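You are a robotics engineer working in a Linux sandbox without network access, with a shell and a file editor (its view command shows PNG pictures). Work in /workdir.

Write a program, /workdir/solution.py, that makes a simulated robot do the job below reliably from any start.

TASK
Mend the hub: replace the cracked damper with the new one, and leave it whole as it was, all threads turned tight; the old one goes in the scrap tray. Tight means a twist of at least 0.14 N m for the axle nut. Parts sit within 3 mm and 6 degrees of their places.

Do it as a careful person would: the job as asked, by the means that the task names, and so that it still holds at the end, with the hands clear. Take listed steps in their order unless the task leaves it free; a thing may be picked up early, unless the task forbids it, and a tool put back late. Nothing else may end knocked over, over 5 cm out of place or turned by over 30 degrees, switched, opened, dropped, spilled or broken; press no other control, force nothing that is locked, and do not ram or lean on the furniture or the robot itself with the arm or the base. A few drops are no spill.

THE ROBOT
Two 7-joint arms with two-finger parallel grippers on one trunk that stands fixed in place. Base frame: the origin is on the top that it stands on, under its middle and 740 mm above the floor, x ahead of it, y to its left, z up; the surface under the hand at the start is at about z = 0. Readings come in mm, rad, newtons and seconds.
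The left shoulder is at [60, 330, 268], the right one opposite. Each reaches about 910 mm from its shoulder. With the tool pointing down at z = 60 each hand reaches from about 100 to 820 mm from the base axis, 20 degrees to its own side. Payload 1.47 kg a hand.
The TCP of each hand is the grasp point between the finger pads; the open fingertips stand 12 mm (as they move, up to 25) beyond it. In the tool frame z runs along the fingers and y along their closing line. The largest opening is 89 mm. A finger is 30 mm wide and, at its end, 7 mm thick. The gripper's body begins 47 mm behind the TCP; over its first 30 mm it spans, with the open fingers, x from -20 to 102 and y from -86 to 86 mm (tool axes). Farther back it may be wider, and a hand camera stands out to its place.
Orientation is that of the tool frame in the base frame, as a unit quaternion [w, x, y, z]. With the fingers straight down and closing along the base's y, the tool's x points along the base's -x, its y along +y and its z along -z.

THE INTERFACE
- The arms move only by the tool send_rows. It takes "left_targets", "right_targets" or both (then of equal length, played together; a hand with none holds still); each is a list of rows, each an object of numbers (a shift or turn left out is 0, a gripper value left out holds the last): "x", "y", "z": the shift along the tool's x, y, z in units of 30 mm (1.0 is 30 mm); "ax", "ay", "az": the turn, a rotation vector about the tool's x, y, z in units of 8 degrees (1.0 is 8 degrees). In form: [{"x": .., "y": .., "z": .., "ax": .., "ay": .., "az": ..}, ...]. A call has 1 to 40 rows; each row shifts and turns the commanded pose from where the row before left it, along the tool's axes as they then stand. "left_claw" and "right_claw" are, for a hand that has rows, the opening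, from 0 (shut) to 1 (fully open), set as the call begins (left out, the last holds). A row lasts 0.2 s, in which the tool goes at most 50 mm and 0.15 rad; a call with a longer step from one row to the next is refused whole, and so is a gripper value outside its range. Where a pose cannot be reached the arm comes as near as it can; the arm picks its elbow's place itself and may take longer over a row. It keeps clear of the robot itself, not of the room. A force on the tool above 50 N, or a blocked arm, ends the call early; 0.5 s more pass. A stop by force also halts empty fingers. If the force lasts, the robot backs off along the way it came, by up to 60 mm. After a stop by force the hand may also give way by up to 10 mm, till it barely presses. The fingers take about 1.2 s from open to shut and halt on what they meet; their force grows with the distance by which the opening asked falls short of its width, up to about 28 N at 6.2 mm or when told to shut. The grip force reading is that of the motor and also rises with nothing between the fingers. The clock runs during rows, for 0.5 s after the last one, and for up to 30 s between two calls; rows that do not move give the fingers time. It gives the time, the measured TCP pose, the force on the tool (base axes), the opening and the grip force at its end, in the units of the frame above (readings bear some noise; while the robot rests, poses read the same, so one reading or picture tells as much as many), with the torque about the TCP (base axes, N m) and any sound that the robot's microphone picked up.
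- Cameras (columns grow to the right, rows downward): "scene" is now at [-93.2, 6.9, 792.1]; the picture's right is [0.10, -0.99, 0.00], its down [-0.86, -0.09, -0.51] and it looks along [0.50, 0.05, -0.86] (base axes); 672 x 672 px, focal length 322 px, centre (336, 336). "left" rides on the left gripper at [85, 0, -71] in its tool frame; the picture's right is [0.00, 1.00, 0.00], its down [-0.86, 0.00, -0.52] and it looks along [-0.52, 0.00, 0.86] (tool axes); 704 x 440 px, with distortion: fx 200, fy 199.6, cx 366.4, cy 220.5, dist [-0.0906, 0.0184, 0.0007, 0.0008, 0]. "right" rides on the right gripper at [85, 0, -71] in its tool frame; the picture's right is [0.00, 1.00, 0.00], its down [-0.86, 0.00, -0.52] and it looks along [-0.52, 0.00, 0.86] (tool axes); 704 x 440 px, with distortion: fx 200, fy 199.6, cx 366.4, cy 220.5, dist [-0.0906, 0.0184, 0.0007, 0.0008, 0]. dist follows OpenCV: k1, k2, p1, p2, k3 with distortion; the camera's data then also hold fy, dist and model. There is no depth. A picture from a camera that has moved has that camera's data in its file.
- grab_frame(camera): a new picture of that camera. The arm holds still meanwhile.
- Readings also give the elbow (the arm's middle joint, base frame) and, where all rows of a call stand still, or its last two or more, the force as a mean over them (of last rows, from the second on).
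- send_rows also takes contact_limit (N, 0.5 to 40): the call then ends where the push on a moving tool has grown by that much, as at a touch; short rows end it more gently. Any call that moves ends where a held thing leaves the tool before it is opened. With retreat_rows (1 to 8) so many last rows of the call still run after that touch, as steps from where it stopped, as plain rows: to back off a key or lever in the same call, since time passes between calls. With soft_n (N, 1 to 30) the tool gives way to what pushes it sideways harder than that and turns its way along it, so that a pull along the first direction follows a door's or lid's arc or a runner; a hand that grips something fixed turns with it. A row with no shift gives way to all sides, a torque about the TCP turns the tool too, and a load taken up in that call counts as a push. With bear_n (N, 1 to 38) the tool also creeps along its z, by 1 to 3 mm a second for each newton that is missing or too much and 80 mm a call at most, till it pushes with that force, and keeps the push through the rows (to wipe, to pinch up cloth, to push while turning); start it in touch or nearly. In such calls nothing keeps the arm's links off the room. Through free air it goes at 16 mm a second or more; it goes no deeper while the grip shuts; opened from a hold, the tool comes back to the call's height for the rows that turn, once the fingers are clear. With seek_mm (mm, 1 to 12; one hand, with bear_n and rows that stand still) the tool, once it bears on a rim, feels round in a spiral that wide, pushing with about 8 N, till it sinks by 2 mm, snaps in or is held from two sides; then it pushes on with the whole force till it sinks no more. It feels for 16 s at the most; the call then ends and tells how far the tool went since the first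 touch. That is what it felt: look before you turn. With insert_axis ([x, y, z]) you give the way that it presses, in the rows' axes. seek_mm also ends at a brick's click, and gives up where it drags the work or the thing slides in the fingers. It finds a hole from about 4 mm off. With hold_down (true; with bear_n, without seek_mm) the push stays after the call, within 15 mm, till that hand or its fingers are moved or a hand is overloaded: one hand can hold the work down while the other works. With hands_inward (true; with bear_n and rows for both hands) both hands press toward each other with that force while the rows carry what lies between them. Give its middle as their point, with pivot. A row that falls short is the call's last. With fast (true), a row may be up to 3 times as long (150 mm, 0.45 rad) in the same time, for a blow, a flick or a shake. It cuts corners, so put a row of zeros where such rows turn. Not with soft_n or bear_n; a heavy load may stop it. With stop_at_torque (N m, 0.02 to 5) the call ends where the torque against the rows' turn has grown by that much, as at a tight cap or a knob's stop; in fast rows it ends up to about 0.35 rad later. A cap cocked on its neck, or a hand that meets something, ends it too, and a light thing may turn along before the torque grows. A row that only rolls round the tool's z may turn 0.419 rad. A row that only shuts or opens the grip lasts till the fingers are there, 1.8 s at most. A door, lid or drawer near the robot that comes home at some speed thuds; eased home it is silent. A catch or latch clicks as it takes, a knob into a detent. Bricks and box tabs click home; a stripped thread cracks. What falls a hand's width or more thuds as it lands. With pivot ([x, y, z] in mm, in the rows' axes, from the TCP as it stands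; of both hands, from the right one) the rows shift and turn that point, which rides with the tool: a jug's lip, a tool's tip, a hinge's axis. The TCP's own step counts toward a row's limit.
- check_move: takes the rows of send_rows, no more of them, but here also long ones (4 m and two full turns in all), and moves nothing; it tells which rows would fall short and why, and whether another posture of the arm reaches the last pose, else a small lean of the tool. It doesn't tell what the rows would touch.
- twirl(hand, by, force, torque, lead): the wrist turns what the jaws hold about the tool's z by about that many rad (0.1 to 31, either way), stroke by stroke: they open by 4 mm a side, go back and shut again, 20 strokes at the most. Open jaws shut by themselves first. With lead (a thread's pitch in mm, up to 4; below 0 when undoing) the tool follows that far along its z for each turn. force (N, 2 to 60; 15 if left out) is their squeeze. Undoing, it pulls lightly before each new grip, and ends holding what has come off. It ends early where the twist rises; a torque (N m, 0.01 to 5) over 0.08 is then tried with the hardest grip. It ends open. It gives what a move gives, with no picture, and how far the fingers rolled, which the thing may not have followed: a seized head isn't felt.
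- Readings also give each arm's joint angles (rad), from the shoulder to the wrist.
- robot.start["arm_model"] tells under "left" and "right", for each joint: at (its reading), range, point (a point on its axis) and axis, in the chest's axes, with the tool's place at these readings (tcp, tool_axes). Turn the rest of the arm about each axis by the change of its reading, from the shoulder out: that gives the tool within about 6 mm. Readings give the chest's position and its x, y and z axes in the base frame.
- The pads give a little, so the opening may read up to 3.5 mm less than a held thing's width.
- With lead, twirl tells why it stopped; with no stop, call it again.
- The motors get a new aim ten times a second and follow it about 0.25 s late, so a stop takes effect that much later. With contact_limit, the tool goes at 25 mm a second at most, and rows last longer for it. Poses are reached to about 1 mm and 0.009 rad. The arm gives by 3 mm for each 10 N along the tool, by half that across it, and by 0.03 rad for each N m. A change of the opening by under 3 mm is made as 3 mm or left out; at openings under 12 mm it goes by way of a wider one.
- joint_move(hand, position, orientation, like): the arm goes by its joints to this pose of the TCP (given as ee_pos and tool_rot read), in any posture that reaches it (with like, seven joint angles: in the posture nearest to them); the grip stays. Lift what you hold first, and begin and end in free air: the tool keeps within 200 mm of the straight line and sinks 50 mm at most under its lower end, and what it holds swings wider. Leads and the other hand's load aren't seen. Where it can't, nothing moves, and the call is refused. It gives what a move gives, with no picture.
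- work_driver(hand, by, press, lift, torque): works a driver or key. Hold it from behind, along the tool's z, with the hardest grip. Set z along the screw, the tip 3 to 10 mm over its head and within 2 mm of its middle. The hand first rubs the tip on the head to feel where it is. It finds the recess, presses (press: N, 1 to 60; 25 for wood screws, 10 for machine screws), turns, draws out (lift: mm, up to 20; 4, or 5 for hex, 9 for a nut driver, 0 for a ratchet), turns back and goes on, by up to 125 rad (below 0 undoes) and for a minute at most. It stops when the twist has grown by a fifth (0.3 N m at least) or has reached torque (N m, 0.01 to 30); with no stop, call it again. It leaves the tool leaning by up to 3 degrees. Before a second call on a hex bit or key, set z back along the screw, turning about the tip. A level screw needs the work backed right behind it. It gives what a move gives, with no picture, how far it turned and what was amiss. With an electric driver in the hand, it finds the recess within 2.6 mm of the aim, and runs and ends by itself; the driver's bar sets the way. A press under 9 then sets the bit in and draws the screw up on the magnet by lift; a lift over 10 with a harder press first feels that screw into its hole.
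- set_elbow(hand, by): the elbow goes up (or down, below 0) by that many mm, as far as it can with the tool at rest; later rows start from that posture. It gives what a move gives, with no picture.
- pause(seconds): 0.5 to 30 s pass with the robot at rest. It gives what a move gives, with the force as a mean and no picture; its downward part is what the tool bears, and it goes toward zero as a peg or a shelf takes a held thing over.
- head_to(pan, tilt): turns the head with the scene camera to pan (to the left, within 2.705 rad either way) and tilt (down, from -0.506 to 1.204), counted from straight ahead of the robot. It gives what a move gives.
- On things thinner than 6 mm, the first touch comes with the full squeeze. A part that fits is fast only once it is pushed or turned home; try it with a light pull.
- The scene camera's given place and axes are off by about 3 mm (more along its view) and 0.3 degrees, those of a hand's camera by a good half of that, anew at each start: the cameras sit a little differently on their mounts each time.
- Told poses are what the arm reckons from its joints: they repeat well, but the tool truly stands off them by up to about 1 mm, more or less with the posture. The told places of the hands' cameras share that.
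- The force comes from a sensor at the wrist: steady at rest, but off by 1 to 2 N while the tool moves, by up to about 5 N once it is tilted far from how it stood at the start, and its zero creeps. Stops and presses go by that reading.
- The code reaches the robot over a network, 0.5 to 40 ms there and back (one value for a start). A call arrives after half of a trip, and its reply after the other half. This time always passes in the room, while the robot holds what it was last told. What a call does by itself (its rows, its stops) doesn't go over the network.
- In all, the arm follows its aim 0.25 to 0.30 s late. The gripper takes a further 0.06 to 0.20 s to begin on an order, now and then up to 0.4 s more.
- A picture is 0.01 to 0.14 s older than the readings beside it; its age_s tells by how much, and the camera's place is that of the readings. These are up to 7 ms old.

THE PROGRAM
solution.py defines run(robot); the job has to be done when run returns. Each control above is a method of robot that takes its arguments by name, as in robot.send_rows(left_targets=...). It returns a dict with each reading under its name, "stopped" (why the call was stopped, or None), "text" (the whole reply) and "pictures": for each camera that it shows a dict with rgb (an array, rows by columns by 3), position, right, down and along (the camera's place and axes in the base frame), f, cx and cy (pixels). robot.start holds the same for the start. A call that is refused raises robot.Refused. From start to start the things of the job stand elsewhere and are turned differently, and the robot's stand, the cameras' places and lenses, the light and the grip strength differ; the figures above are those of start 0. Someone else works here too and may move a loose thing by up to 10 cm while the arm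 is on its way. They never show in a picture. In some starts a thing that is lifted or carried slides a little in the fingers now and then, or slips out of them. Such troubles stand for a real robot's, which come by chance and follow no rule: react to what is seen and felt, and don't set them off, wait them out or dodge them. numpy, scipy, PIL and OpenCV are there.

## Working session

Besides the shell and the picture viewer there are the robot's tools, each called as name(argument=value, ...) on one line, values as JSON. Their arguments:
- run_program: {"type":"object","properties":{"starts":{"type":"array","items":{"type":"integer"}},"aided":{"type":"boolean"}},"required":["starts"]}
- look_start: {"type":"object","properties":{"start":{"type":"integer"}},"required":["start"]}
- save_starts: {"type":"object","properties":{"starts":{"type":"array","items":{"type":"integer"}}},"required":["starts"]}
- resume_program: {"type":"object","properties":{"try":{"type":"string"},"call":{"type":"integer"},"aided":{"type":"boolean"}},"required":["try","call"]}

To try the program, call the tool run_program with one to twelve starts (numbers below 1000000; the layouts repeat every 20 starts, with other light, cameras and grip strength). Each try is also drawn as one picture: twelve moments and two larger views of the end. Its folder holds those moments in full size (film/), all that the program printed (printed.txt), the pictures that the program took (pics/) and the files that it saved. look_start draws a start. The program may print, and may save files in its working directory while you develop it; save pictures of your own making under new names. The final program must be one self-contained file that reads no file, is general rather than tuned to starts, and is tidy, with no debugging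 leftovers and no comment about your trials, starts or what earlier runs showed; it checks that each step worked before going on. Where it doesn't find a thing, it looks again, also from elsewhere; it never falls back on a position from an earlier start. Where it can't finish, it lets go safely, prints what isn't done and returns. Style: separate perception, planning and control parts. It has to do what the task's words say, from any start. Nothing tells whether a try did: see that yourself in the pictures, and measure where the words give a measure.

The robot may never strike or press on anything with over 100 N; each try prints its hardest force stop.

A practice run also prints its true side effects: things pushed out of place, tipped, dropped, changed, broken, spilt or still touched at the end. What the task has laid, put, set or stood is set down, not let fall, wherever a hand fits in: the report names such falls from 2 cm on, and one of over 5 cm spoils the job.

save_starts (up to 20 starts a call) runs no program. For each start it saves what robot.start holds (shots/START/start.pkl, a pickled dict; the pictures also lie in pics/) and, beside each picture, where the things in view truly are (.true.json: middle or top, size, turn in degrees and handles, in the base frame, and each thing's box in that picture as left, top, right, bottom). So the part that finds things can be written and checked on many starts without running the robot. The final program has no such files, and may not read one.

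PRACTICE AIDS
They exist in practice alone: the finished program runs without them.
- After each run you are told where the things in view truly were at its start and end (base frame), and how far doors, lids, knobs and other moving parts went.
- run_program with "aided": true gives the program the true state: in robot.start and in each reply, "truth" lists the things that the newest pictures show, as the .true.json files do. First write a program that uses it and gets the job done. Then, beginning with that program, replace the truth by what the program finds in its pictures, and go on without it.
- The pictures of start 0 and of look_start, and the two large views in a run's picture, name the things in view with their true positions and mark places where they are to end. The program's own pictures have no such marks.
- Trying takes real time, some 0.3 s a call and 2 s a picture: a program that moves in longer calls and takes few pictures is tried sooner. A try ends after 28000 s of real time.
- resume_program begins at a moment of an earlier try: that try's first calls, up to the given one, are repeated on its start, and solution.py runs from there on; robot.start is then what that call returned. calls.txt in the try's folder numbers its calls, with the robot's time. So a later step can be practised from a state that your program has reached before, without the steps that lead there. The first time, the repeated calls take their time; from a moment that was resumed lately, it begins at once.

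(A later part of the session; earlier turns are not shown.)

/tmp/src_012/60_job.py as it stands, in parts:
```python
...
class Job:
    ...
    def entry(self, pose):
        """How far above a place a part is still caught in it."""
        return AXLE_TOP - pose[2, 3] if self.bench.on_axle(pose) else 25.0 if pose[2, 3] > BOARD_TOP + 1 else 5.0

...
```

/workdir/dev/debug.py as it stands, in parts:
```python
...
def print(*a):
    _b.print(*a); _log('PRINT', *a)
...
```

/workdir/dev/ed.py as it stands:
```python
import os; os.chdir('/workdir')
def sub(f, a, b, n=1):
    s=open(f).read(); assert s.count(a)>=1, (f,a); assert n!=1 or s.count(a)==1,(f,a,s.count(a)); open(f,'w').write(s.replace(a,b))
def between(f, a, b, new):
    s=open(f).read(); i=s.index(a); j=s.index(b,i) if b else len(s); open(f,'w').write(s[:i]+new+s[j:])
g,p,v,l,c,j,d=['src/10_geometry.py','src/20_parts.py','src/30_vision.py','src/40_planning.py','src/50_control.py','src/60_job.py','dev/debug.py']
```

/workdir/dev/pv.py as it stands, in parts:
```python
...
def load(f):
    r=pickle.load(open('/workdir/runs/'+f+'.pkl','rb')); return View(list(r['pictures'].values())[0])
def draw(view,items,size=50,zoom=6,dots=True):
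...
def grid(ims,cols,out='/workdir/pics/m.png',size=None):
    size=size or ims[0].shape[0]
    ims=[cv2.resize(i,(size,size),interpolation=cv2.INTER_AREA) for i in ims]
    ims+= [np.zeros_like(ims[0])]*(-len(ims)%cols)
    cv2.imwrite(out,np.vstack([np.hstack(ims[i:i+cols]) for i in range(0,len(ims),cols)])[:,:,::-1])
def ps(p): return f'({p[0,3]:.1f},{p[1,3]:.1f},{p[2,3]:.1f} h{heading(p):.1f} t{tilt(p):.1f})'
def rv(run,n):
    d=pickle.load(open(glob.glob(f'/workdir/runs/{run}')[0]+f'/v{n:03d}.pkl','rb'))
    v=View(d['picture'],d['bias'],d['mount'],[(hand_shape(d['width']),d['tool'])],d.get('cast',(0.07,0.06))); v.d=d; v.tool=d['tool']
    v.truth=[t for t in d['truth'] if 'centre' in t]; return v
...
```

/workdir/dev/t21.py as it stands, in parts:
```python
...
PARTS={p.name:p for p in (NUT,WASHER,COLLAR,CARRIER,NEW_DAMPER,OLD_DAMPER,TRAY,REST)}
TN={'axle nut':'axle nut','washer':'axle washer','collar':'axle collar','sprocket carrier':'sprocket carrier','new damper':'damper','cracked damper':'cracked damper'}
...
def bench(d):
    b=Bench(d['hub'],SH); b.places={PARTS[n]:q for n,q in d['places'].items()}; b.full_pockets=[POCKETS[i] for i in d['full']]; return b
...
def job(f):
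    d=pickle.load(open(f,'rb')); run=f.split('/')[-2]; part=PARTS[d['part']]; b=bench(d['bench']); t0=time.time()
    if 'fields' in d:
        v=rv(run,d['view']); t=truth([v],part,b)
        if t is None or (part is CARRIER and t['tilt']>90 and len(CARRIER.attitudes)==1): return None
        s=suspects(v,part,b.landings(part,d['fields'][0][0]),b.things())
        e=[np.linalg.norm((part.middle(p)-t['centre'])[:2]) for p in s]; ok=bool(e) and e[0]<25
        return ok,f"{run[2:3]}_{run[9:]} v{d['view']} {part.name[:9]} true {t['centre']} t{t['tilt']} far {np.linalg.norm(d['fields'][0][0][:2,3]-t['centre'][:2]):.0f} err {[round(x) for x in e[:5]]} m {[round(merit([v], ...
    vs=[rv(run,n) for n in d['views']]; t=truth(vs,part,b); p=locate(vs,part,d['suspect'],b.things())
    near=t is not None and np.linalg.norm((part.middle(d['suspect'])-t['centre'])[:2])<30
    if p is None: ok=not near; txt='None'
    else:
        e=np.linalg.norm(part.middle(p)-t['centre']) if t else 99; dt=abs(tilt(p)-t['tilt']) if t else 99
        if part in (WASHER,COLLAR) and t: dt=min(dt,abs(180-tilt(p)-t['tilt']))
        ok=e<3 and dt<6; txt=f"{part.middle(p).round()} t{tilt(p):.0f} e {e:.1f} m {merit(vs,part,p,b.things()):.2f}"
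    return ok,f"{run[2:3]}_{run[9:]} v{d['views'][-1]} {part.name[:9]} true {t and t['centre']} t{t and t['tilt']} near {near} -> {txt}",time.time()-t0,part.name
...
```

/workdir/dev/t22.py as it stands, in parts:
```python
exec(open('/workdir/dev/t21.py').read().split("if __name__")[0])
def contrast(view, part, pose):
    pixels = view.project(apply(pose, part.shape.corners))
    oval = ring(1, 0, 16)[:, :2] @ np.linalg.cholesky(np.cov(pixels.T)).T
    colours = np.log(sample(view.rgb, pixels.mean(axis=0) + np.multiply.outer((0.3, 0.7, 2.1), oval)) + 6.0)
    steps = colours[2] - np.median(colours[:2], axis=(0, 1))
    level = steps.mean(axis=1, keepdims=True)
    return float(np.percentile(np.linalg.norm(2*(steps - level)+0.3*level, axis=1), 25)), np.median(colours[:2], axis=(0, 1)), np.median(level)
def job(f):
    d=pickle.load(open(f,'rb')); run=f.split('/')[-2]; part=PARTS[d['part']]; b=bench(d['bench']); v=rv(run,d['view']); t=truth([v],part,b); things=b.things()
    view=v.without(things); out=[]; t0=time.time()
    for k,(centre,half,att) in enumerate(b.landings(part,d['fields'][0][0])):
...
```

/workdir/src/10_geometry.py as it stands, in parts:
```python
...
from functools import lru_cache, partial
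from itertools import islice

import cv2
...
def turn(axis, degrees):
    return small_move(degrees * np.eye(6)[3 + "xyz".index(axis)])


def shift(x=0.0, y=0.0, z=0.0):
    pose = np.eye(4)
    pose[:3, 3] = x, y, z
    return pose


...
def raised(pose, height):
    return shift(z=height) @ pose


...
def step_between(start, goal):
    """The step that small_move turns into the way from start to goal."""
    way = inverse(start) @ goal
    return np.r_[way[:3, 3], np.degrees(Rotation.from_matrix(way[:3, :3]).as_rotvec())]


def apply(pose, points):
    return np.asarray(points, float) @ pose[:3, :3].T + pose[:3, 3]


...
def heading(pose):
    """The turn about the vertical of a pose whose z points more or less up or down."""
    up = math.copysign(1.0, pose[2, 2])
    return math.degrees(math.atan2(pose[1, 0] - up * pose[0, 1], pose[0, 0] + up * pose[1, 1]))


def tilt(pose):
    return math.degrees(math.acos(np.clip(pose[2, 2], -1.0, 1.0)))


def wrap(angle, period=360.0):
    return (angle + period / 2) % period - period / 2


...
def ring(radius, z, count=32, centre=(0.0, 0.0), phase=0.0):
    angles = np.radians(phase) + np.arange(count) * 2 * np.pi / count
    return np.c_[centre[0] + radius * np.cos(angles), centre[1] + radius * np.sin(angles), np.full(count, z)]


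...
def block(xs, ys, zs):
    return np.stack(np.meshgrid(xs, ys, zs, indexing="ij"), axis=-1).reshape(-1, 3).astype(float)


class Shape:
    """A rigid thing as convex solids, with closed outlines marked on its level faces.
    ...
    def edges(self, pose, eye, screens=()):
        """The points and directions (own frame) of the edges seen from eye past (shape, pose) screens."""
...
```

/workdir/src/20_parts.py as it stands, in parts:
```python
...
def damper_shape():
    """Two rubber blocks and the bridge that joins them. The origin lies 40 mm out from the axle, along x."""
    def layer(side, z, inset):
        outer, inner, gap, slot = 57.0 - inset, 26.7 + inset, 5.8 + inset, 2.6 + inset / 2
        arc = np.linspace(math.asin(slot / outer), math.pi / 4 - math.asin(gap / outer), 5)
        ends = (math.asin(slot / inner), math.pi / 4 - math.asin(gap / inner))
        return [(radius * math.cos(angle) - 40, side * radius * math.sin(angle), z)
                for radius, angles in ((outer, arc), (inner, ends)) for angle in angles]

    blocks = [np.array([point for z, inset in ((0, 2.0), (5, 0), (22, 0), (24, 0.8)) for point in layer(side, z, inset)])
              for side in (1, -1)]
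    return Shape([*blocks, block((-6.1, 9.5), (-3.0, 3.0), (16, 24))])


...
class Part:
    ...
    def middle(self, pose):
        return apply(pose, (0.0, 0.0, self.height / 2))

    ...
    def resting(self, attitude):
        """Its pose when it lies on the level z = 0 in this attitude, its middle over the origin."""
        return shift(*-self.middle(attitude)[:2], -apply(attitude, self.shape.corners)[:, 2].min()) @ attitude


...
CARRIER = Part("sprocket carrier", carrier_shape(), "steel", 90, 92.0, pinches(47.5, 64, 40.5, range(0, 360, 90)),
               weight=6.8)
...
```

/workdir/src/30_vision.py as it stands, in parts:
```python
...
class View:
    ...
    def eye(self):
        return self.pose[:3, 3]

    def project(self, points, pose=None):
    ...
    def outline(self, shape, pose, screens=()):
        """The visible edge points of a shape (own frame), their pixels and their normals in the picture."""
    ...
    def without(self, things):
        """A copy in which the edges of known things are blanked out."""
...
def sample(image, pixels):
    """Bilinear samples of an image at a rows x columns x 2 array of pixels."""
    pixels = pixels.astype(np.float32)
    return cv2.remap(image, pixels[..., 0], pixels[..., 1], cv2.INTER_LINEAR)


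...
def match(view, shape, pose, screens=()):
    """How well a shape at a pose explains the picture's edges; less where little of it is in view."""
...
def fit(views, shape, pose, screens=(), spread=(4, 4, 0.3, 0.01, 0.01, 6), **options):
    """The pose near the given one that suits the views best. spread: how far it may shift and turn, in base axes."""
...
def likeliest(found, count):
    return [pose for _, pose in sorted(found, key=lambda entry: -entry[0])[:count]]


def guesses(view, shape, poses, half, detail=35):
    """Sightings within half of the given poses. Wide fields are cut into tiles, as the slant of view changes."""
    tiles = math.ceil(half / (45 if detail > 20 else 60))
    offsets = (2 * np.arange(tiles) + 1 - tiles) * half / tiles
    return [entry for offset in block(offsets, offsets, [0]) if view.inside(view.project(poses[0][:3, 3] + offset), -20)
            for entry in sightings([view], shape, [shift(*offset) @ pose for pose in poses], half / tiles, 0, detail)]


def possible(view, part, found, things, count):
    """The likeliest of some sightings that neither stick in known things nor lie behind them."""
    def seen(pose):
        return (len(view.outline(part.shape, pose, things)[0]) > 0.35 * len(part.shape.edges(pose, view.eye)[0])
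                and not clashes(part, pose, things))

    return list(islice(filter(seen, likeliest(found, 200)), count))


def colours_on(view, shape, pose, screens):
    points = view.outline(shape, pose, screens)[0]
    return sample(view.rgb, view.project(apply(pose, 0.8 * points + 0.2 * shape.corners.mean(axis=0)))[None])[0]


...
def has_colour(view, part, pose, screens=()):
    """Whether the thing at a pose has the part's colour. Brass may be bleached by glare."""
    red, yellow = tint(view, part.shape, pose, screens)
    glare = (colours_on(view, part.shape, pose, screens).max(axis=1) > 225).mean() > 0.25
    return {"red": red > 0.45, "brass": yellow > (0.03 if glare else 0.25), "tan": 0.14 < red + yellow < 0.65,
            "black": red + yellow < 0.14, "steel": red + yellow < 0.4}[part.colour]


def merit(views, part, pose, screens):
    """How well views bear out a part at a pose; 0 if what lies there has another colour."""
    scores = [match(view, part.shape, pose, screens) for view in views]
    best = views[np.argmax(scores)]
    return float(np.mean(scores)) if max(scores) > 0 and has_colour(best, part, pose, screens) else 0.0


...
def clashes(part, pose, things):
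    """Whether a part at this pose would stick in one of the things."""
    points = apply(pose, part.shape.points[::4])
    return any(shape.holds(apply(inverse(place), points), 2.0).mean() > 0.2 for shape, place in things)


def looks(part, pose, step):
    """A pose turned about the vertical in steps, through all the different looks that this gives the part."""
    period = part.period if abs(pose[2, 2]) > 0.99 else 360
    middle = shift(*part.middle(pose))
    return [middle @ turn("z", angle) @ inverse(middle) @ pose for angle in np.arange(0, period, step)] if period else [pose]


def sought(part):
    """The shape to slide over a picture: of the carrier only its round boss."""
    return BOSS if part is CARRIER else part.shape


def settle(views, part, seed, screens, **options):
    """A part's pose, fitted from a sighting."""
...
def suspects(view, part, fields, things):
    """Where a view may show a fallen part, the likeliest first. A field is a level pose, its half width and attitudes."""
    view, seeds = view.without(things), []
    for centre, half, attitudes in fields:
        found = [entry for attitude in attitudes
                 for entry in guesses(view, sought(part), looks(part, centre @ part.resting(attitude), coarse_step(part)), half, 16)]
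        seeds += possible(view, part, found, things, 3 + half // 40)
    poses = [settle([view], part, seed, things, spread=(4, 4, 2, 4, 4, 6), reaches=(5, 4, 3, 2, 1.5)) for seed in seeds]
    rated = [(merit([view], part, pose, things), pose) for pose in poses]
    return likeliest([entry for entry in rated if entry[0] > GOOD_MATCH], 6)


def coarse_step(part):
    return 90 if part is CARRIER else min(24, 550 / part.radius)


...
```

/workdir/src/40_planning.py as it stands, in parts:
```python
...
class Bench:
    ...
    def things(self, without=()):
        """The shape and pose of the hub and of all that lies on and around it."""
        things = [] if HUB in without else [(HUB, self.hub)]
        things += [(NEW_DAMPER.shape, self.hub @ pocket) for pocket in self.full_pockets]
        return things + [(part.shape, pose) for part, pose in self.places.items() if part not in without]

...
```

View /workdir/pics/m.png

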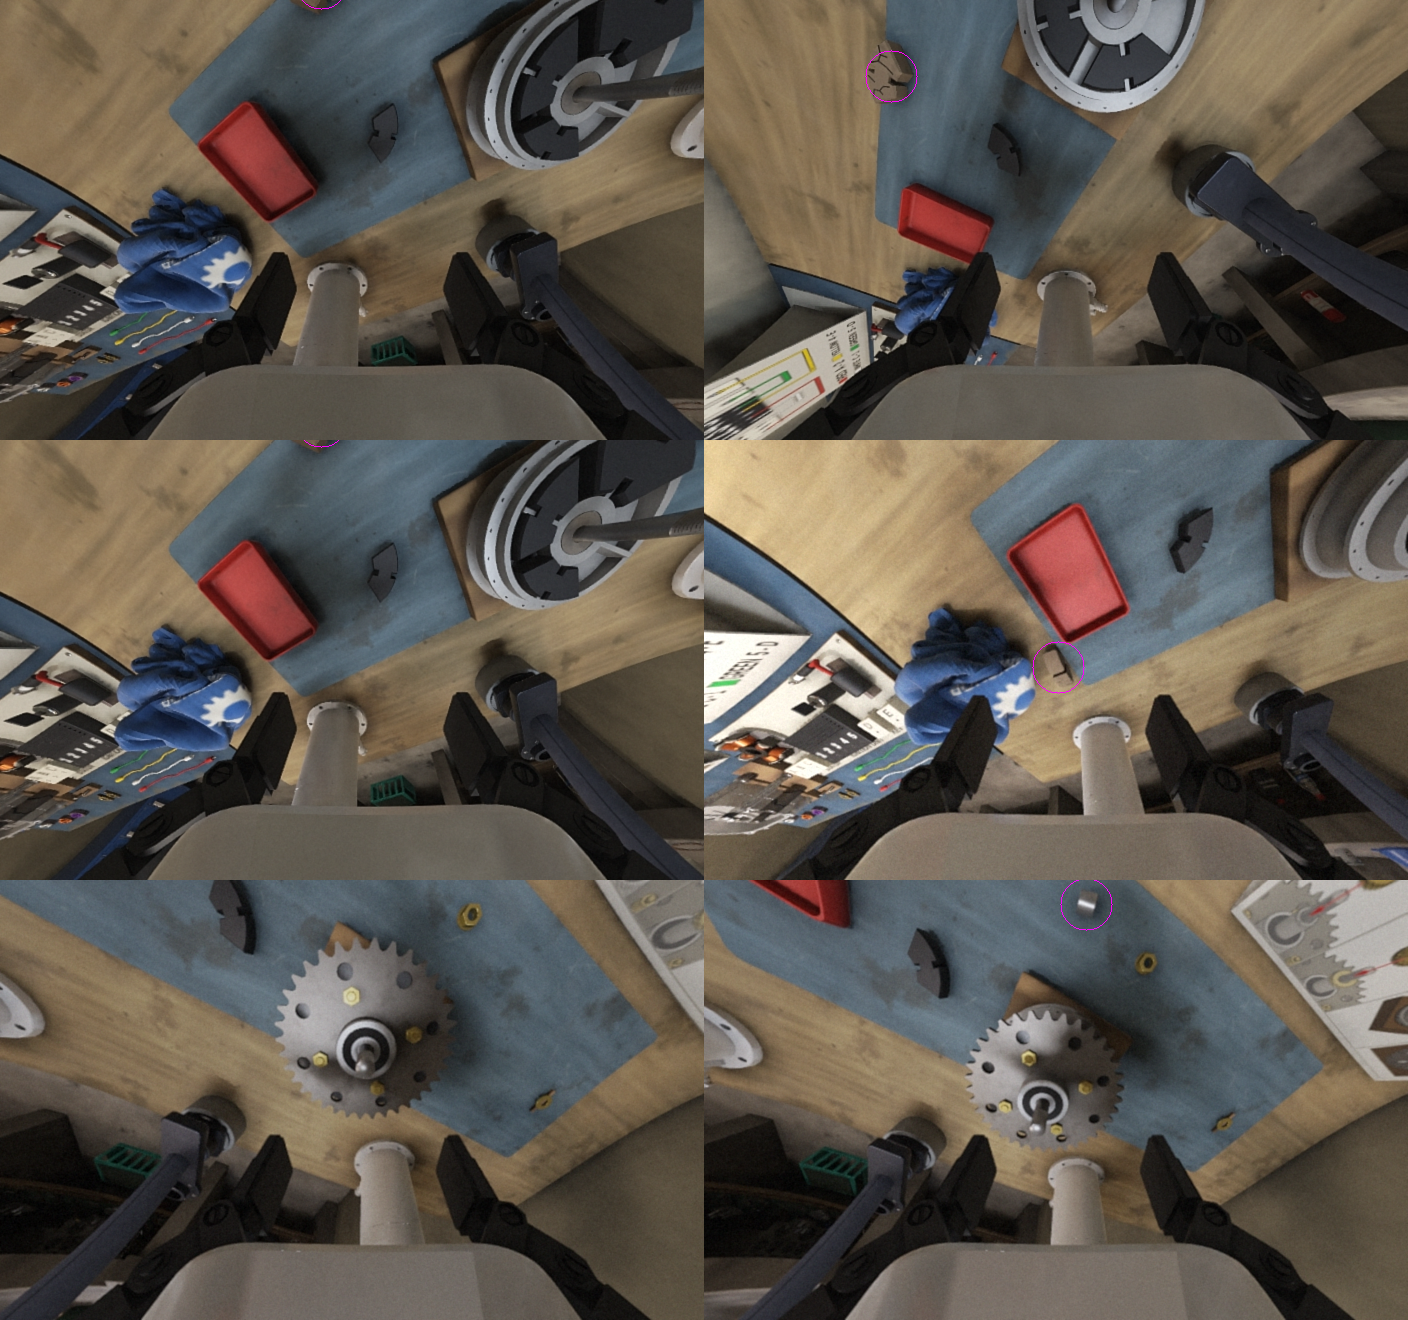

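```bash
cd /workdir && cat > /tmp/e.py <<'EOF'
exec(open('/workdir/dev/ed.py').read())
between(v, "def possible(view", "def colours_on", '''def possible(view, part, found, things, count):
    """The likeliest of some sightings, well apart, that have the part's colour and are neither in known things nor behind them."""
    poses = []
    for pose in likeliest(found, 400):
        if (len(poses) < count and all(np.linalg.norm(part.middle(pose) - part.middle(other)) > 8 for other in poses)
                and len(view.outline(part.shape, pose, things)[0]) > 0.35 * len(part.shape.edges(pose, view.eye)[0]) > 0
                and not clashes(part, pose, things) and has_colour(view, part, pose, things)):
            poses.append(pose)
    return poses


''')
sub(v, '''"brass": yellow > (0.03 if glare else 0.25)''', '''"brass": yellow - red > (-0.02 if glare else 0.16)''')
sub(v, '''def merit(views''', '''def contrast(view, part, pose):
    """From 0 to 0.4: how much a part at this pose would stand out in colour from most of what is round it."""
    pixels = view.project(apply(pose, part.shape.corners))
    oval = ring(1, 0, 16)[:, :2] @ np.linalg.cholesky(np.cov(pixels.T) + np.eye(2) / 10).T
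    colours = np.log(sample(view.rgb, pixels.mean(axis=0) + np.multiply.outer((0.3, 0.7, 2.1), oval)) + 6.0)
    steps = colours[2] - np.median(colours[:2], axis=(0, 1))
    return min(np.percentile(np.linalg.norm(1.4 * steps - 1.2 * steps.mean(axis=1, keepdims=True), axis=1), 25), 0.4)


def merit(views''')
between(v, "    view, seeds = view.without(things), []", "def coarse_step", '''    view = view.without(things)
    found = [(score + contrast(view, part, pose), pose) for centre, half, attitudes in fields for attitude in attitudes
             for score, pose in guesses(view, sought(part), looks(part, centre @ part.resting(attitude), coarse_step(part)), half, 16)
             if score > 0.22]
    poses = [settle([view], part, seed, things, spread=(4, 4, 2, 4, 4, 6), reaches=(5, 4, 3, 2, 1.5))
             for seed in possible(view, part, found, things, 24)]
    rated = [(merit([view], part, pose, things) + contrast(view, part, pose), pose) for pose in poses]
    return likeliest([entry for entry in rated if entry[0] > 0.58], len(rated))


''')
sub(g, "from itertools import islice\n", "")
EOF
python3 /tmp/e.py; sed -i 's/ok=bool(e) and e\[0\]<25/ok=bool(e) and e[0]<25/; s/m {\[round(merit(\[v\],part,p,b.things()),2) for p in s\[:3\]\]}/m {[(round(merit([v.without(b.things())],part,p,b.things()),2),round(float(contrast(v,part,p)),2)) for p in s[:3]]}/' dev/t21.py; time timeout 575 python3 dev/t21.py '0[12][90]_*/sus*.pkl' 3
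```

```text
BAD 9_12 v42 cracked d true [299.0, 111.0, 45.0] t58 far 133 err [249, 242, 24, 235, 18] m [(0.47, 0.39), (0.51, 0.34), (0.35, 0.4)]
BAD 9_15 v42 cracked d true [421.0, 200.0, 45.0] t142 far 54 err [279, 288, 271, 4, 118] m [(0.64, 0.4), (0.56, 0.4), (0.55, 0.38)]
BAD 9_18 v30 collar true [455.0, -105.0, 22.0] t90 far 125 err [195, 166, 142, 94, 180] m [(0.41, 0.37), (0.62, 0.14), (0.38, 0.37)]
BAD 9_18 v37 collar true [455.0, -105.0, 22.0] t90 far 178 err [172, 191, 201, 448] m [(0.85, 0.22), (0.55, 0.25), (0.39, 0.3)]
BAD 9_18 v44 collar true [455.0, -105.0, 22.0] t90 far 191 err [173] m [(0.84, 0.23)]
BAD 9_20 v41 cracked d true [264.0, 312.0, 17.0] t90 far 139 err [71, 75, 78, 75, 140] m [(0.4, 0.4), (0.4, 0.4), (0.43, 0.37)]
BAD 9_23 v45 collar true [367.0, -190.0, 21.0] t0 far 146 err [406, 2, 294, 156, 375] m [(0.53, 0.18), (0.5, 0.18), (0.47, 0.15)]
BAD 0_30 v34 cracked d true [432.0, 95.0, 24.0] t0 far 161 err [292, 149, 150, 158, 280] m [(0.49, 0.33), (0.32, 0.38), (0.31, 0.38)]
BAD 0_30 v37 cracked d true [432.0, 95.0, 24.0] t0 far 161 err [293, 149, 286, 161] m [(0.49, 0.31), (0.31, 0.35), (0.24, 0.39)]
51 of 60 {'sprocke': np.float64(6.7), 'collar': np.float64(2.7), 'cracked': np.float64(25.7), 'new dam': np.float64(28.1), 'axle nu': np.float64(6.6), 'washer': np.float64(1.1)}
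real	5m41.841s
user	11m6.763s
sys	0m0.604s
```

```bash
cd /workdir && cat > /tmp/t.py <<'EOF'
exec(open('/workdir/dev/t21.py').read().split("if __name__")[0])
import re
def job(a):
    run,n=a; v=rv(run,n); name,held=v.d['load']; part=PARTS[name]; tool=v.tool; expected=tool@held; view=v; screens=[]
    ts=[t for t in v.truth if t['name']==TN[name]]
    if not ts: return None
    t=min(ts,key=lambda t:np.linalg.norm(part.middle(expected)-t['centre']))
    if np.linalg.norm(part.middle(expected)-t['centre'])>15: return None
    firm = fit([view], part.shape, expected, screens, (1.0, 1.0, 0.1, 0.1, 0.1, 0.7))
    seeds = [raised(expected, -slide) for slide in (-4, 0, 3, 6, 9, 12)]
    seeds += [tool @ shift(*held[:3, 3]) @ turn("y", swing) @ shift(*-held[:3, 3]) @ held for swing in (-24, -12, 12, 24)]
    loose = max((fit([view], part.shape, seed, screens, (1.5, 1.5, 3, 4, 4, 1.5)) for seed in seeds), key=lambda pose: match(view, part.shape, pose, screens))
    mf,ml=[match(view,part.shape,p,screens) for p in (firm,loose)]
    return name,run,n,mf,ml,step_between(firm,loose),t['tilt'],tilt(firm),tilt(loose),part.middle(firm)-t['centre'],part.middle(loose)-t['centre'],[wrap(heading(p)-t['yaw'],90 if part is CARRIER else 360) for p in (firm,loose)]
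jobs=[]
for f in sorted(glob.glob('runs/020_*/log.txt')+glob.glob('runs/019_*/log.txt')):
    last=None
    for l in open(f):
        m=re.match(r'\[\d+\] look (\d+)',l)
        if m: last=int(m[1])
        if re.match(r'\[\d+\] held',l): jobs.append((f.split('/')[1],last))
from multiprocessing import Pool
with Pool(2) as P: R=[r for r in P.map(job,jobs,4) if r]
pickle.dump(R,open('/tmp/held.pkl','wb')); print(len(R))
for r in sorted(R,key=lambda r:r[0]):
    if r[4]-r[3]>0.05 or r[6]>=3 or abs(r[9][2])>2.2: print(r[0][:8],r[1][1:3]+'_'+r[1][9:],r[2],f'{r[3]:.2f} {r[4]:.2f} tilt true {r[6]} f {r[7]:.0f} l {r[8]:.0f}',r[9].round(1),r[10].round(1),np.round(r[11]) if 'damper' in r[0] else '')
EOF
cp /tmp/t.py dev/t23.py; time python3 /tmp/t.py
```

```text
173
axle nut 19_15 14 0.67 0.70 tilt true 0 f 0 l 2 [0.  0.9 2.5] [-1.5 -1.9 -1.8] 
axle nut 20_27 14 0.69 0.71 tilt true 0 f 0 l 2 [0.7 1.4 3.3] [-0.8 -1.3 -0.7] 
axle nut 20_29 14 0.58 0.64 tilt true 0 f 0 l 2 [0.8 1.5 2.4] [-0.6 -0.7 -1.2] 
axle nut 20_29 54 0.51 0.57 tilt true 1 f 0 l 1 [0.9 0.2 0.7] [-0.  -1.3 -1.6] 
axle nut 20_31 14 0.61 0.64 tilt true 0 f 0 l 3 [1.2 0.8 2.3] [ 0.2 -1.2 -0.8] 
axle nut 20_33 14 0.28 0.68 tilt true 0 f 0 l 0 [1.1 3.6 7.9] [-1.  -0.1 -0.1] 
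axle nut 20_35 14 0.66 0.74 tilt true 0 f 0 l 0 [0.9 0.9 4.1] [-0.7 -2.  -0.2] 
collar 19_13 42 0.60 0.65 tilt true 0 f 0 l 40 [-0.5  0.6  0.5] [-5.7 -1.5 -2.2] 
collar 19_22 29 0.42 0.53 tilt true 0 f 0 l 4 [ 1.4 -0.6  0.2] [-0.1 -1.   1.5] 
cracked  19_15 60 0.75 0.80 tilt true 0 f 0 l 1 [-0.8 -0.1 -0. ] [-0.9  1.6 -2.1] [-0. -0.]
cracked  20_24 33 0.67 0.75 tilt true 0 f 0 l 5 [-0.2  0.6 -0.1] [-0.2  0.4 -0.3] [-1. -1.]
cracked  20_25 33 0.57 0.63 tilt true 0 f 0 l 4 [-0.2  1.4  0.9] [-0.2  0.6 -0.1] [ 0. -0.]
cracked  20_27 34 0.65 0.71 tilt true 0 f 0 l 5 [-0.8 -0.5 -0.1] [-0.7 -0.3 -0.2] [0. 1.]
cracked  20_29 34 0.56 0.61 tilt true 0 f 0 l 3 [-0.5  0.8  0.1] [-0.4  0.4 -0.3] [0. 0.]
cracked  20_31 33 0.66 0.71 tilt true 0 f 0 l 3 [0.4 0.  0.2] [ 0.5 -0.8 -0.8] [0. 0.]
cracked  20_32 33 0.56 0.62 tilt true 0 f 0 l 5 [-0.6 -0.1 -0.2] [-0.3 -0.1 -0.4] [0. 0.]
cracked  20_34 33 0.58 0.64 tilt true 0 f 0 l 3 [-0.  -0.3  0.4] [-0.1 -1.1 -0.4] [-0.  0.]
cracked  20_35 33 0.59 0.66 tilt true 0 f 0 l 3 [ 1.1 -0.4 -0.3] [ 1.1 -1.5 -1.7] [0. 0.]
new damp 19_15 77 0.33 0.46 tilt true 0 f 0 l 5 [-0.8 -0.4  0. ] [-1.  -0.5 -0.3] [-0. -0.]
new damp 19_17 80 0.37 0.42 tilt true 0 f 0 l 3 [-0.3 -0.5  0.2] [ 0.5  0.2 -0.8] [-0. -1.]
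new damp 20_24 37 0.39 0.53 tilt true 2 f 0 l 7 [1.4 0.6 0.7] [ 0.6  0.3 -0.4] [3. 0.]
new damp 20_24 38 0.42 0.53 tilt true 1 f 0 l 6 [0.8 0.6 1.3] [-0.   0.3  0.3] [ 1. -0.]
new damp 20_24 39 0.43 0.54 tilt true 1 f 0 l 6 [0.9 0.9 0.6] [ 0.   0.5 -0.4] [ 0. -1.]
new damp 20_25 37 0.43 0.52 tilt true 0 f 0 l 5 [0.9 0.8 0.4] [ 0.3  0.5 -0.4] [0. 0.]
new damp 20_26 37 0.44 0.50 tilt true 0 f 0 l 3 [0.8 0.1 0.7] [ 1.5  0.8 -0.2] [-0. -1.]
new damp 20_26 38 0.31 0.45 tilt true 4 f 0 l 2 [-0.1 -0.8 -0. ] [ 1.5 -0.  -1.6] [-3. -1.]
new damp 20_26 39 0.34 0.45 tilt true 4 f 0 l 3 [ 0.1 -0.6  0.5] [ 1.1  0.1 -0.7] [-2. -2.]
new damp 20_26 40 0.37 0.41 tilt true 4 f 0 l 2 [ 1.1 -0.3  0.5] [ 1.7  0.2 -0.3] [-0. -0.]
new damp 20_26 41 0.37 0.42 tilt true 4 f 0 l 1 [ 0.6 -0.9  0.6] [ 1.2 -0.4 -0.4] [-0.  0.]
new damp 20_26 42 0.37 0.42 tilt true 4 f 0 l 2 [ 0.2 -0.2  0.4] [ 1.   0.4 -0.8] [-0. -0.]
new damp 20_27 38 0.40 0.56 tilt true 4 f 0 l 8 [ 0.2 -0.   1.2] [ 0.  -0.9  0.3] [-3. -1.]
new damp 20_28 37 0.44 0.51 tilt true 0 f 0 l 3 [-0.4 -1.1  0.4] [ 0.6 -0.2 -0.9] [ 0. -0.]
new damp 20_29 38 0.36 0.47 tilt true 0 f 0 l 5 [1.2 0.9 1.1] [0.8 0.8 0.4] [0. 1.]
new damp 20_30 49 0.33 0.41 tilt true 0 f 0 l 5 [0.6 1.4 0.6] [ 0.   0.8 -0.3] [-0.  0.]
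new damp 20_31 41 0.36 0.46 tilt true 0 f 0 l 5 [1.  0.1 0.5] [ 0.4 -0.3 -0.5] [1. 0.]
new damp 20_32 40 0.47 0.52 tilt true 0 f 0 l 5 [-0.4 -0.3 -0.8] [-0.6 -0.4 -1.3] [ 0. -0.]
new damp 20_35 37 0.36 0.49 tilt true 0 f 0 l 6 [0.8 0.7 0.6] [-0.2 -0.  -0.9] [0. 0.]
sprocket 19_13 46 0.65 0.76 tilt true 0 f 0 l 0 [ 0.8 -0.1  1.9] [-0.6 -0.2 -0. ] 
sprocket 20_24 26 0.46 0.77 tilt true 0 f 0 l 0 [3.3 1.6 4.2] [0.2 0.9 0.2] 
sprocket 20_26 26 0.43 0.78 tilt true 0 f 0 l 0 [ 3.5 -0.6  5. ] [1.1 0.3 1. ] 
sprocket 20_26 54 0.23 0.75 tilt true 0 f 0 l 0 [ 2.1 -0.1  6.2] [ 0.1 -0.1  1. ] 
sprocket 20_29 26 0.52 0.75 tilt true 1 f 0 l 1 [ 1.1 -0.2  3.3] [ 0.4 -0.4  0.8] 
sprocket 20_29 42 0.42 0.69 tilt true 0 f 0 l 0 [3.3 0.2 4. ] [0.6 0.1 0.6] 
washer 20_30 18 0.65 0.76 tilt true 0 f 0 l 1 [3.  1.  3.6] [-1.3  0.5 -1.5] 
real	0m18.846s
user	0m34.819s
sys	0m1.466s
```

```bash
cd /workdir && cat > /tmp/t.py <<'EOF'
exec(open('/workdir/dev/t21.py').read().split("if __name__")[0])
ims=[]
for run,n in (('020_start32',33),('020_start35',37),('020_start27',34),('020_start31',41)):
    v=rv(run,n); name,held=v.d['load']; part=PARTS[name]; e=v.tool@held
    firm = fit([v], part.shape, e, [], (1.0, 1.0, 0.1, 0.1, 0.1, 0.7))
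    ims.append(draw(v,[(part.shape,firm)],size=85,zoom=4))
grid(ims,2)
EOF
python3 /tmp/t.py
```

```text
(no output)
```

View /workdir/pics/m.png

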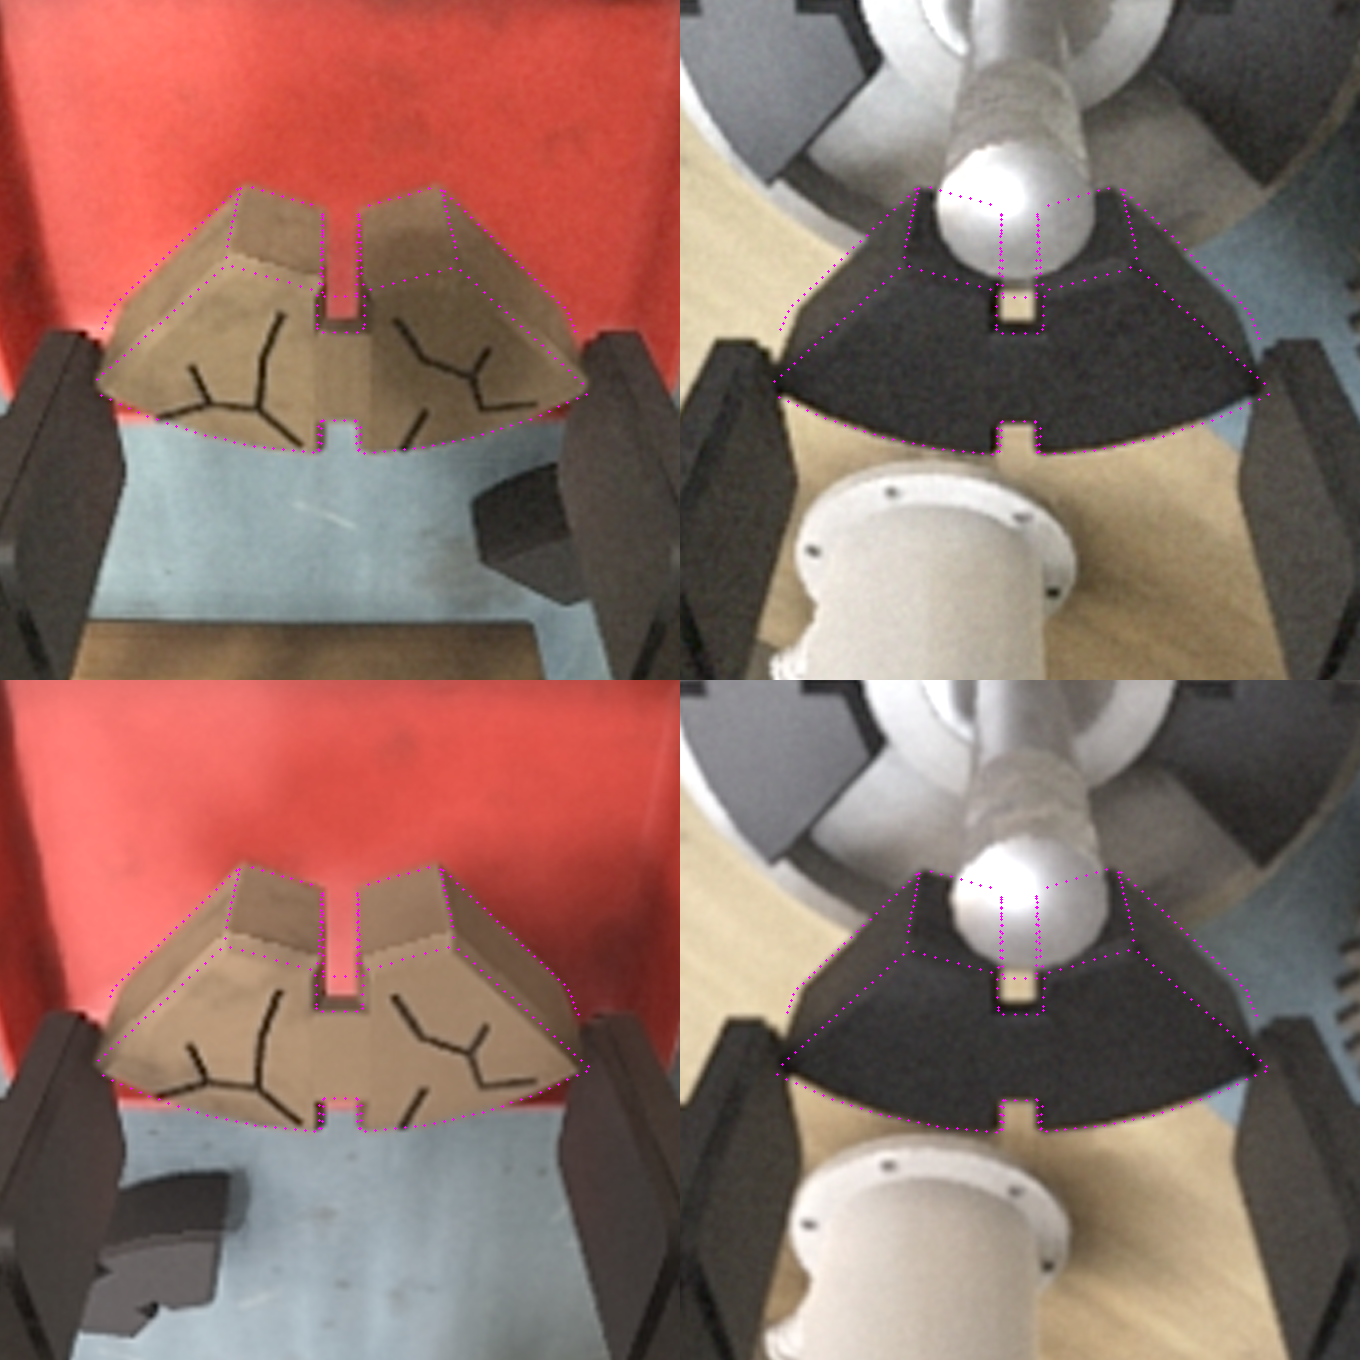

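```bash
cd /workdir && cat > /tmp/t.py <<'EOF'
exec(open('/workdir/dev/t21.py').read().split("if __name__")[0])
R=pickle.load(open('/tmp/held.pkl','rb'))
sets=[]
for r in R:
    if r[0]=='cracked damper' and r[6]==0 and r[1].startswith('020'):
        v=rv(r[1],r[2]); sets.append(([v],v.tool@v.d['load'][1],[],(1,1,.3,.1,.1,.7)))
sets=sets[:8]
for f in sorted(glob.glob('runs/0[12][90]_*/loc*.pkl')):
    d=pickle.load(open(f,'rb'))
    if 'damper' in d['part'] and d['result'] is not None:
        vs=[rv(f.split('/')[1],n) for n in d['views']]; print(f,d['part'],ps(d['result']))
        sets.append((vs,d['result'],bench(d['bench']).things(),(1,1,1,1,1,1)))
P0=dict(outer=57.0,inner=26.7,gap=5.8,slot=2.6,bi=2.0,ti=0.8,bs=1.0,ts=0.4,bz=5.,tz=22.,x0=-6.1,x1=9.5,z0=16.,H=24.)
def shape(P):
    def layer(side,z,inset,si):
        outer,inner,gap,slot=P['outer']-inset,P['inner']+inset,P['gap']+inset,P['slot']+si
        arc=np.linspace(math.asin(slot/outer),math.pi/4-math.asin(gap/outer),5); ends=(math.asin(slot/inner),math.pi/4-math.asin(gap/inner))
        return [(r*math.cos(a)-40,side*r*math.sin(a),z) for r,A in ((outer,arc),(inner,ends)) for a in A]
    blocks=[np.array([p for z,i,si in ((0,P['bi'],P['bs']),(P['bz'],0,0),(P['tz'],0,0),(P['H'],P['ti'],P['ts'])) for p in layer(s,z,i,si)]) for s in (1,-1)]
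    return Shape([*blocks,block((P['x0'],P['x1']),(-P['slot']-P['ts']-.01,P['slot']+P['ts']+.01),(P['z0'],P['H']))])
def score(P):
    s=shape(P); out=[]
    for vs,p,sc,sp in sets:
        q=fit(vs,s,p,(),sp,reaches=(2,1.5)); out.append(np.mean([match(v,s,q) for v in vs]))
    return np.mean(out)
from multiprocessing import Pool
P=dict(P0); best=score(P); print(best)
with Pool(2) as pool:
    for step in (1.0,.5,.5,.25):
        for k in P:
            if k=='H': continue
            st=step*(3 if k in('z0','bz') else 1.5 if k=='tz' else 0.6)
            c=[{**P,k:P[k]+st},{**P,k:P[k]-st}]; c=[x for x in c if x['tz']<23.9 and min(x['bs'],x['ts'],x['ti'],x['bi'])>=0]
            sc=pool.map(score,c)
            if sc and max(sc)>best+2e-4: best=max(sc); P=c[int(np.argmax(sc))]
        print(round(best,4),{k:round(x,2) for k,x in P.items()},flush=True)
EOF
time timeout 570 python3 /tmp/t.py
```

```text
runs/019_start12/loc059.pkl cracked damper (476.3,-277.5,5.1 h179.2 t90.0)
runs/019_start12/loc074.pkl cracked damper (476.4,-283.0,4.6 h179.1 t90.0)
runs/019_start12/loc083.pkl cracked damper (476.3,-283.4,5.2 h179.1 t90.0)
runs/019_start12/loc097.pkl cracked damper (290.2,-151.7,15.3 h19.6 t95.6)
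runs/019_start12/loc113.pkl cracked damper (476.2,-276.3,4.5 h179.3 t90.0)
runs/019_start12/loc124.pkl cracked damper (291.5,-151.1,17.7 h-0.1 t90.0)
runs/019_start13/loc066.pkl new damper (312.8,-184.2,113.0 h-45.6 t180.0)
runs/019_start15/loc045.pkl cracked damper (416.7,194.3,54.8 h-22.7 t143.0)
runs/019_start15/loc051.pkl cracked damper (396.6,-2.0,29.3 h149.4 t90.0)
runs/019_start15/loc057.pkl cracked damper (412.6,-4.4,11.4 h-29.2 t0.0)
runs/019_start15/loc068.pkl new damper (250.3,-22.7,30.0 h57.5 t90.0)
runs/019_start15/loc074.pkl new damper (409.5,-2.5,11.8 h150.2 t0.0)
runs/019_start20/loc044.pkl cracked damper (262.6,297.6,20.7 h85.0 t101.5)
runs/019_start20/loc049.pkl cracked damper (262.5,300.0,17.8 h84.3 t90.0)
runs/019_start20/loc054.pkl cracked damper (262.5,299.9,18.1 h84.2 t90.0)
runs/019_start20/loc059.pkl cracked damper (262.5,300.1,18.5 h84.2 t90.0)
runs/019_start20/loc064.pkl cracked damper (262.4,300.0,17.9 h84.0 t90.0)
runs/019_start20/loc069.pkl cracked damper (262.5,300.0,18.2 h84.0 t90.0)
runs/020_start26/loc047.pkl new damper (363.6,47.4,11.9 h-109.2 t0.0)
runs/020_start30/loc042.pkl cracked damper (432.5,95.2,11.5 h-5.5 t0.0)
0.5585166169688291
0.5818 {'outer': 57.0, 'inner': 26.7, 'gap': 5.8, 'slot': 2.6, 'bi': 1.4, 'ti': 1.4, 'bs': 0.4, 'ts': 1.0, 'bz': 5.0, 'tz': 22.0, 'x0': -6.7, 'x1': 8.9, 'z0': 19.0, 'H': 24.0}
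0.5907 {'outer': 57.0, 'inner': 26.4, 'gap': 5.5, 'slot': 2.6, 'bi': 1.4, 'ti': 1.4, 'bs': 0.4, 'ts': 1.0, 'bz': 5.0, 'tz': 21.25, 'x0': -6.4, 'x1': 8.9, 'z0': 19.0, 'H': 24.0}
0.5907 {'outer': 57.0, 'inner': 26.4, 'gap': 5.5, 'slot': 2.6, 'bi': 1.4, 'ti': 1.4, 'bs': 0.4, 'ts': 1.0, 'bz': 5.0, 'tz': 21.25, 'x0': -6.4, 'x1': 8.9, 'z0': 19.0, 'H': 24.0}
0.5925 {'outer': 57.0, 'inner': 26.4, 'gap': 5.5, 'slot': 2.6, 'bi': 1.4, 'ti': 1.4, 'bs': 0.4, 'ts': 1.0, 'bz': 4.25, 'tz': 21.25, 'x0': -6.25, 'x1': 8.9, 'z0': 19.0, 'H': 24.0}
real	0m39.672s
user	1m5.434s
sys	0m1.191s
```

```bash
cd /workdir && cat > /tmp/e.py <<'EOF'
exec(open('/workdir/dev/ed.py').read())
sub(p, "26.7 + inset, 5.8 + inset, 2.6 + inset / 2", "26.4 + inset, 5.5 + inset, 2.6 + inset / 2")
sub(p, "((0, 2.0), (5, 0), (22, 0), (24, 0.8))", "((0, 1.4), (4, 0), (21, 0), (24, 1.4))")
sub(p, "block((-6.1, 9.5), (-3.0, 3.0), (16, 24))", "block((-6.3, 8.9), (-3.35, 3.35), (19, 24))")
EOF
python3 /tmp/e.py; sed -i "s/if r\[4\]-r\[3\]>0.05 or r\[6\]>=3 or abs(r\[9\]\[2\])>2.2:/if 'new' in r[0] or 'crack' in r[0] and r[4]-r[3]>0.04:/" dev/t23.py; python3 dev/t23.py; sed -n '/===== fit the new/,/===== refit the spro/p' runs/020_start24/log.txt | cut -c1-170 | grep -E "held|hub|limit"
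```

```text
173
cracked  19_15 60 0.75 0.81 tilt true 0 f 0 l 1 [-0.9  0.  -0. ] [-0.9  2.  -2.2] [-0. -0.]
cracked  20_32 33 0.57 0.62 tilt true 0 f 0 l 8 [-0.4 -1.  -0.2] [-0.3 -0.3  0.1] [0. 0.]
new damp 19_15 77 0.32 0.40 tilt true 0 f 0 l 8 [-1.4 -1.   0. ] [-1.  -0.5  0.4] [-0. -0.]
new damp 19_17 80 0.43 0.45 tilt true 0 f 0 l 1 [ 0.1 -0.2  0.2] [ 0.9  0.6 -1.1] [-0. -1.]
new damp 20_24 37 0.38 0.51 tilt true 2 f 0 l 9 [1.3 0.2 0.7] [ 0.4 -0.1 -0.6] [ 3. -0.]
new damp 20_24 38 0.41 0.51 tilt true 1 f 0 l 8 [0.6 0.1 1.3] [-0.   0.3  1.1] [ 1. -0.]
new damp 20_24 39 0.43 0.52 tilt true 1 f 0 l 8 [0.6 0.4 0.6] [-0.   0.5  0.3] [ 1. -1.]
new damp 20_25 37 0.42 0.47 tilt true 0 f 0 l 8 [0.2 0.3 0.3] [0.3 0.5 0.3] [0. 0.]
new damp 20_26 37 0.51 0.54 tilt true 0 f 0 l 1 [1.2 0.5 0.7] [ 1.9  1.1 -0.3] [-0. -0.]
new damp 20_26 38 0.32 0.51 tilt true 4 f 0 l 3 [ 0.1 -0.9 -0. ] [ 1.8  0.3 -1.6] [-4.  0.]
new damp 20_26 39 0.32 0.46 tilt true 4 f 0 l 4 [ 0.5 -0.7  0.5] [ 1.6  0.4 -0.7] [-3. -0.]
new damp 20_26 40 0.35 0.46 tilt true 4 f 0 l 3 [ 1.4 -0.3  0.5] [ 2.2  0.8 -0.8] [-1.  1.]
new damp 20_26 41 0.37 0.47 tilt true 4 f 0 l 3 [ 1.  -0.6  0.6] [ 1.8  0.3 -1.1] [-0.  0.]
new damp 20_26 42 0.36 0.45 tilt true 4 f 0 l 3 [0.6 0.2 0.4] [ 1.4  0.9 -1. ] [-0. -0.]
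new damp 20_26 50 0.45 0.47 tilt true 0 f 0 l 0 [-0.3 -1.1 -0.2] [-0.9 -1.6 -1.3] [-1. -0.]
new damp 20_27 38 0.38 0.53 tilt true 4 f 0 l 11 [-0.1 -0.3  1.2] [ 0.  -0.8  1.2] [-3. -0.]
new damp 20_28 37 0.50 0.54 tilt true 0 f 0 l 1 [ 0.  -0.7  0.4] [ 0.9  0.1 -1. ] [ 0. -0.]
new damp 20_29 38 0.35 0.44 tilt true 0 f 0 l 8 [0.6 0.4 1.1] [0.8 0.6 1.1] [0. 1.]
new damp 20_30 49 0.32 0.37 tilt true 0 f 0 l 8 [-0.   0.9  0.6] [-0.1  0.7  0.2] [-0.  0.]
new damp 20_31 41 0.37 0.42 tilt true 0 f 0 l 8 [ 0.1 -0.6  0.5] [ 0.3 -0.4  0.1] [1. 0.]
new damp 20_32 40 0.48 0.50 tilt true 0 f 0 l 0 [-1.  -0.8 -0.8] [-1.8 -1.4 -2.1] [0. 0.]
new damp 20_33 37 0.43 0.49 tilt true 0 f 0 l 7 [-0.5  0.6  0.5] [-0.3  0.9  0.6] [-0. -0.]
new damp 20_34 37 0.46 0.47 tilt true 0 f 0 l 0 [-0.5  0.  -0.4] [-0.1  0.5 -1. ] [ 0. -0.]
new damp 20_35 37 0.37 0.45 tilt true 0 f 0 l 8 [-0.2  0.1  0.5] [-0.3 -0.1 -0.2] [0. 1.]
[387]    . send_ l 8 {'contact_limit': 6} (159.9,-60.2,46.4 h-43.7 t0.1) F [-0.6, 0.0, -0.3] Tz -0.01 w 80.8 j7 0.7 elb [114, 252, 550]  
[395] held new damper exp (206.0,-234.1,128.7 h-135.0 t0.2) -> (207.3,-233.4,128.7 h-137.3 t0.2) m 0.52 TRUE 206,-234,127/140 h-140 t2
[395] hub False (234.4,-205.0,0.0 h0.2 t0.0) m 0.75 [([234.0, -205.0], -90.0)]
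[398]    . send_ l 13 {'contact_limit': 4.0} (195.2,-244.4,139.1 h47.2 t0.1) F [-0.3, -0.2, 0.4] Tz 0.06 w 70.0 j7 2.4 elb [162, 164, 493] STOP stopped in row 7 (left han
[401] held new damper exp (206.8,-233.5,129.3 h-134.5 t0.2) -> (206.8,-233.4,129.3 h-135.9 t0.2) m 0.55 TRUE 206,-234,128/140 h-137 t1
[401] hub False (234.1,-204.9,0.0 h0.1 t0.0) m 0.75 [([234.0, -205.0], -90.0)]
[404]    . send_ l 14 {'contact_limit': 4.0} (195.1,-245.4,135.3 h48.8 t0.3) F [0.0, 0.9, 0.5] Tz 0.01 w 70.0 j7 2.4 elb [160, 163, 493] STOP stopped in row 9 (left hand)
[407] held new damper exp (205.5,-233.1,129.7 h-135.1 t0.2) -> (205.9,-233.2,129.6 h-135.6 t0.2) m 0.55 TRUE 205,-234,128/141 h-136 t1
[407] hub False (234.3,-205.1,0.0 h0.1 t0.0) m 0.75 [([234.0, -205.0], -90.0)]
[411]    . send_ l 14 {'contact_limit': 4.0} (195.6,-244.9,123.6 h50.3 t0.1) F [-0.1, 0.7, 0.7] Tz 0.0 w 70.0 j7 2.4 elb [161, 159, 490] STOP stopped in row 13 (left hand
[413] hub False (234.2,-205.1,0.0 h0.0 t0.0) m 0.74 [([234.0, -205.0], -90.0)]
```

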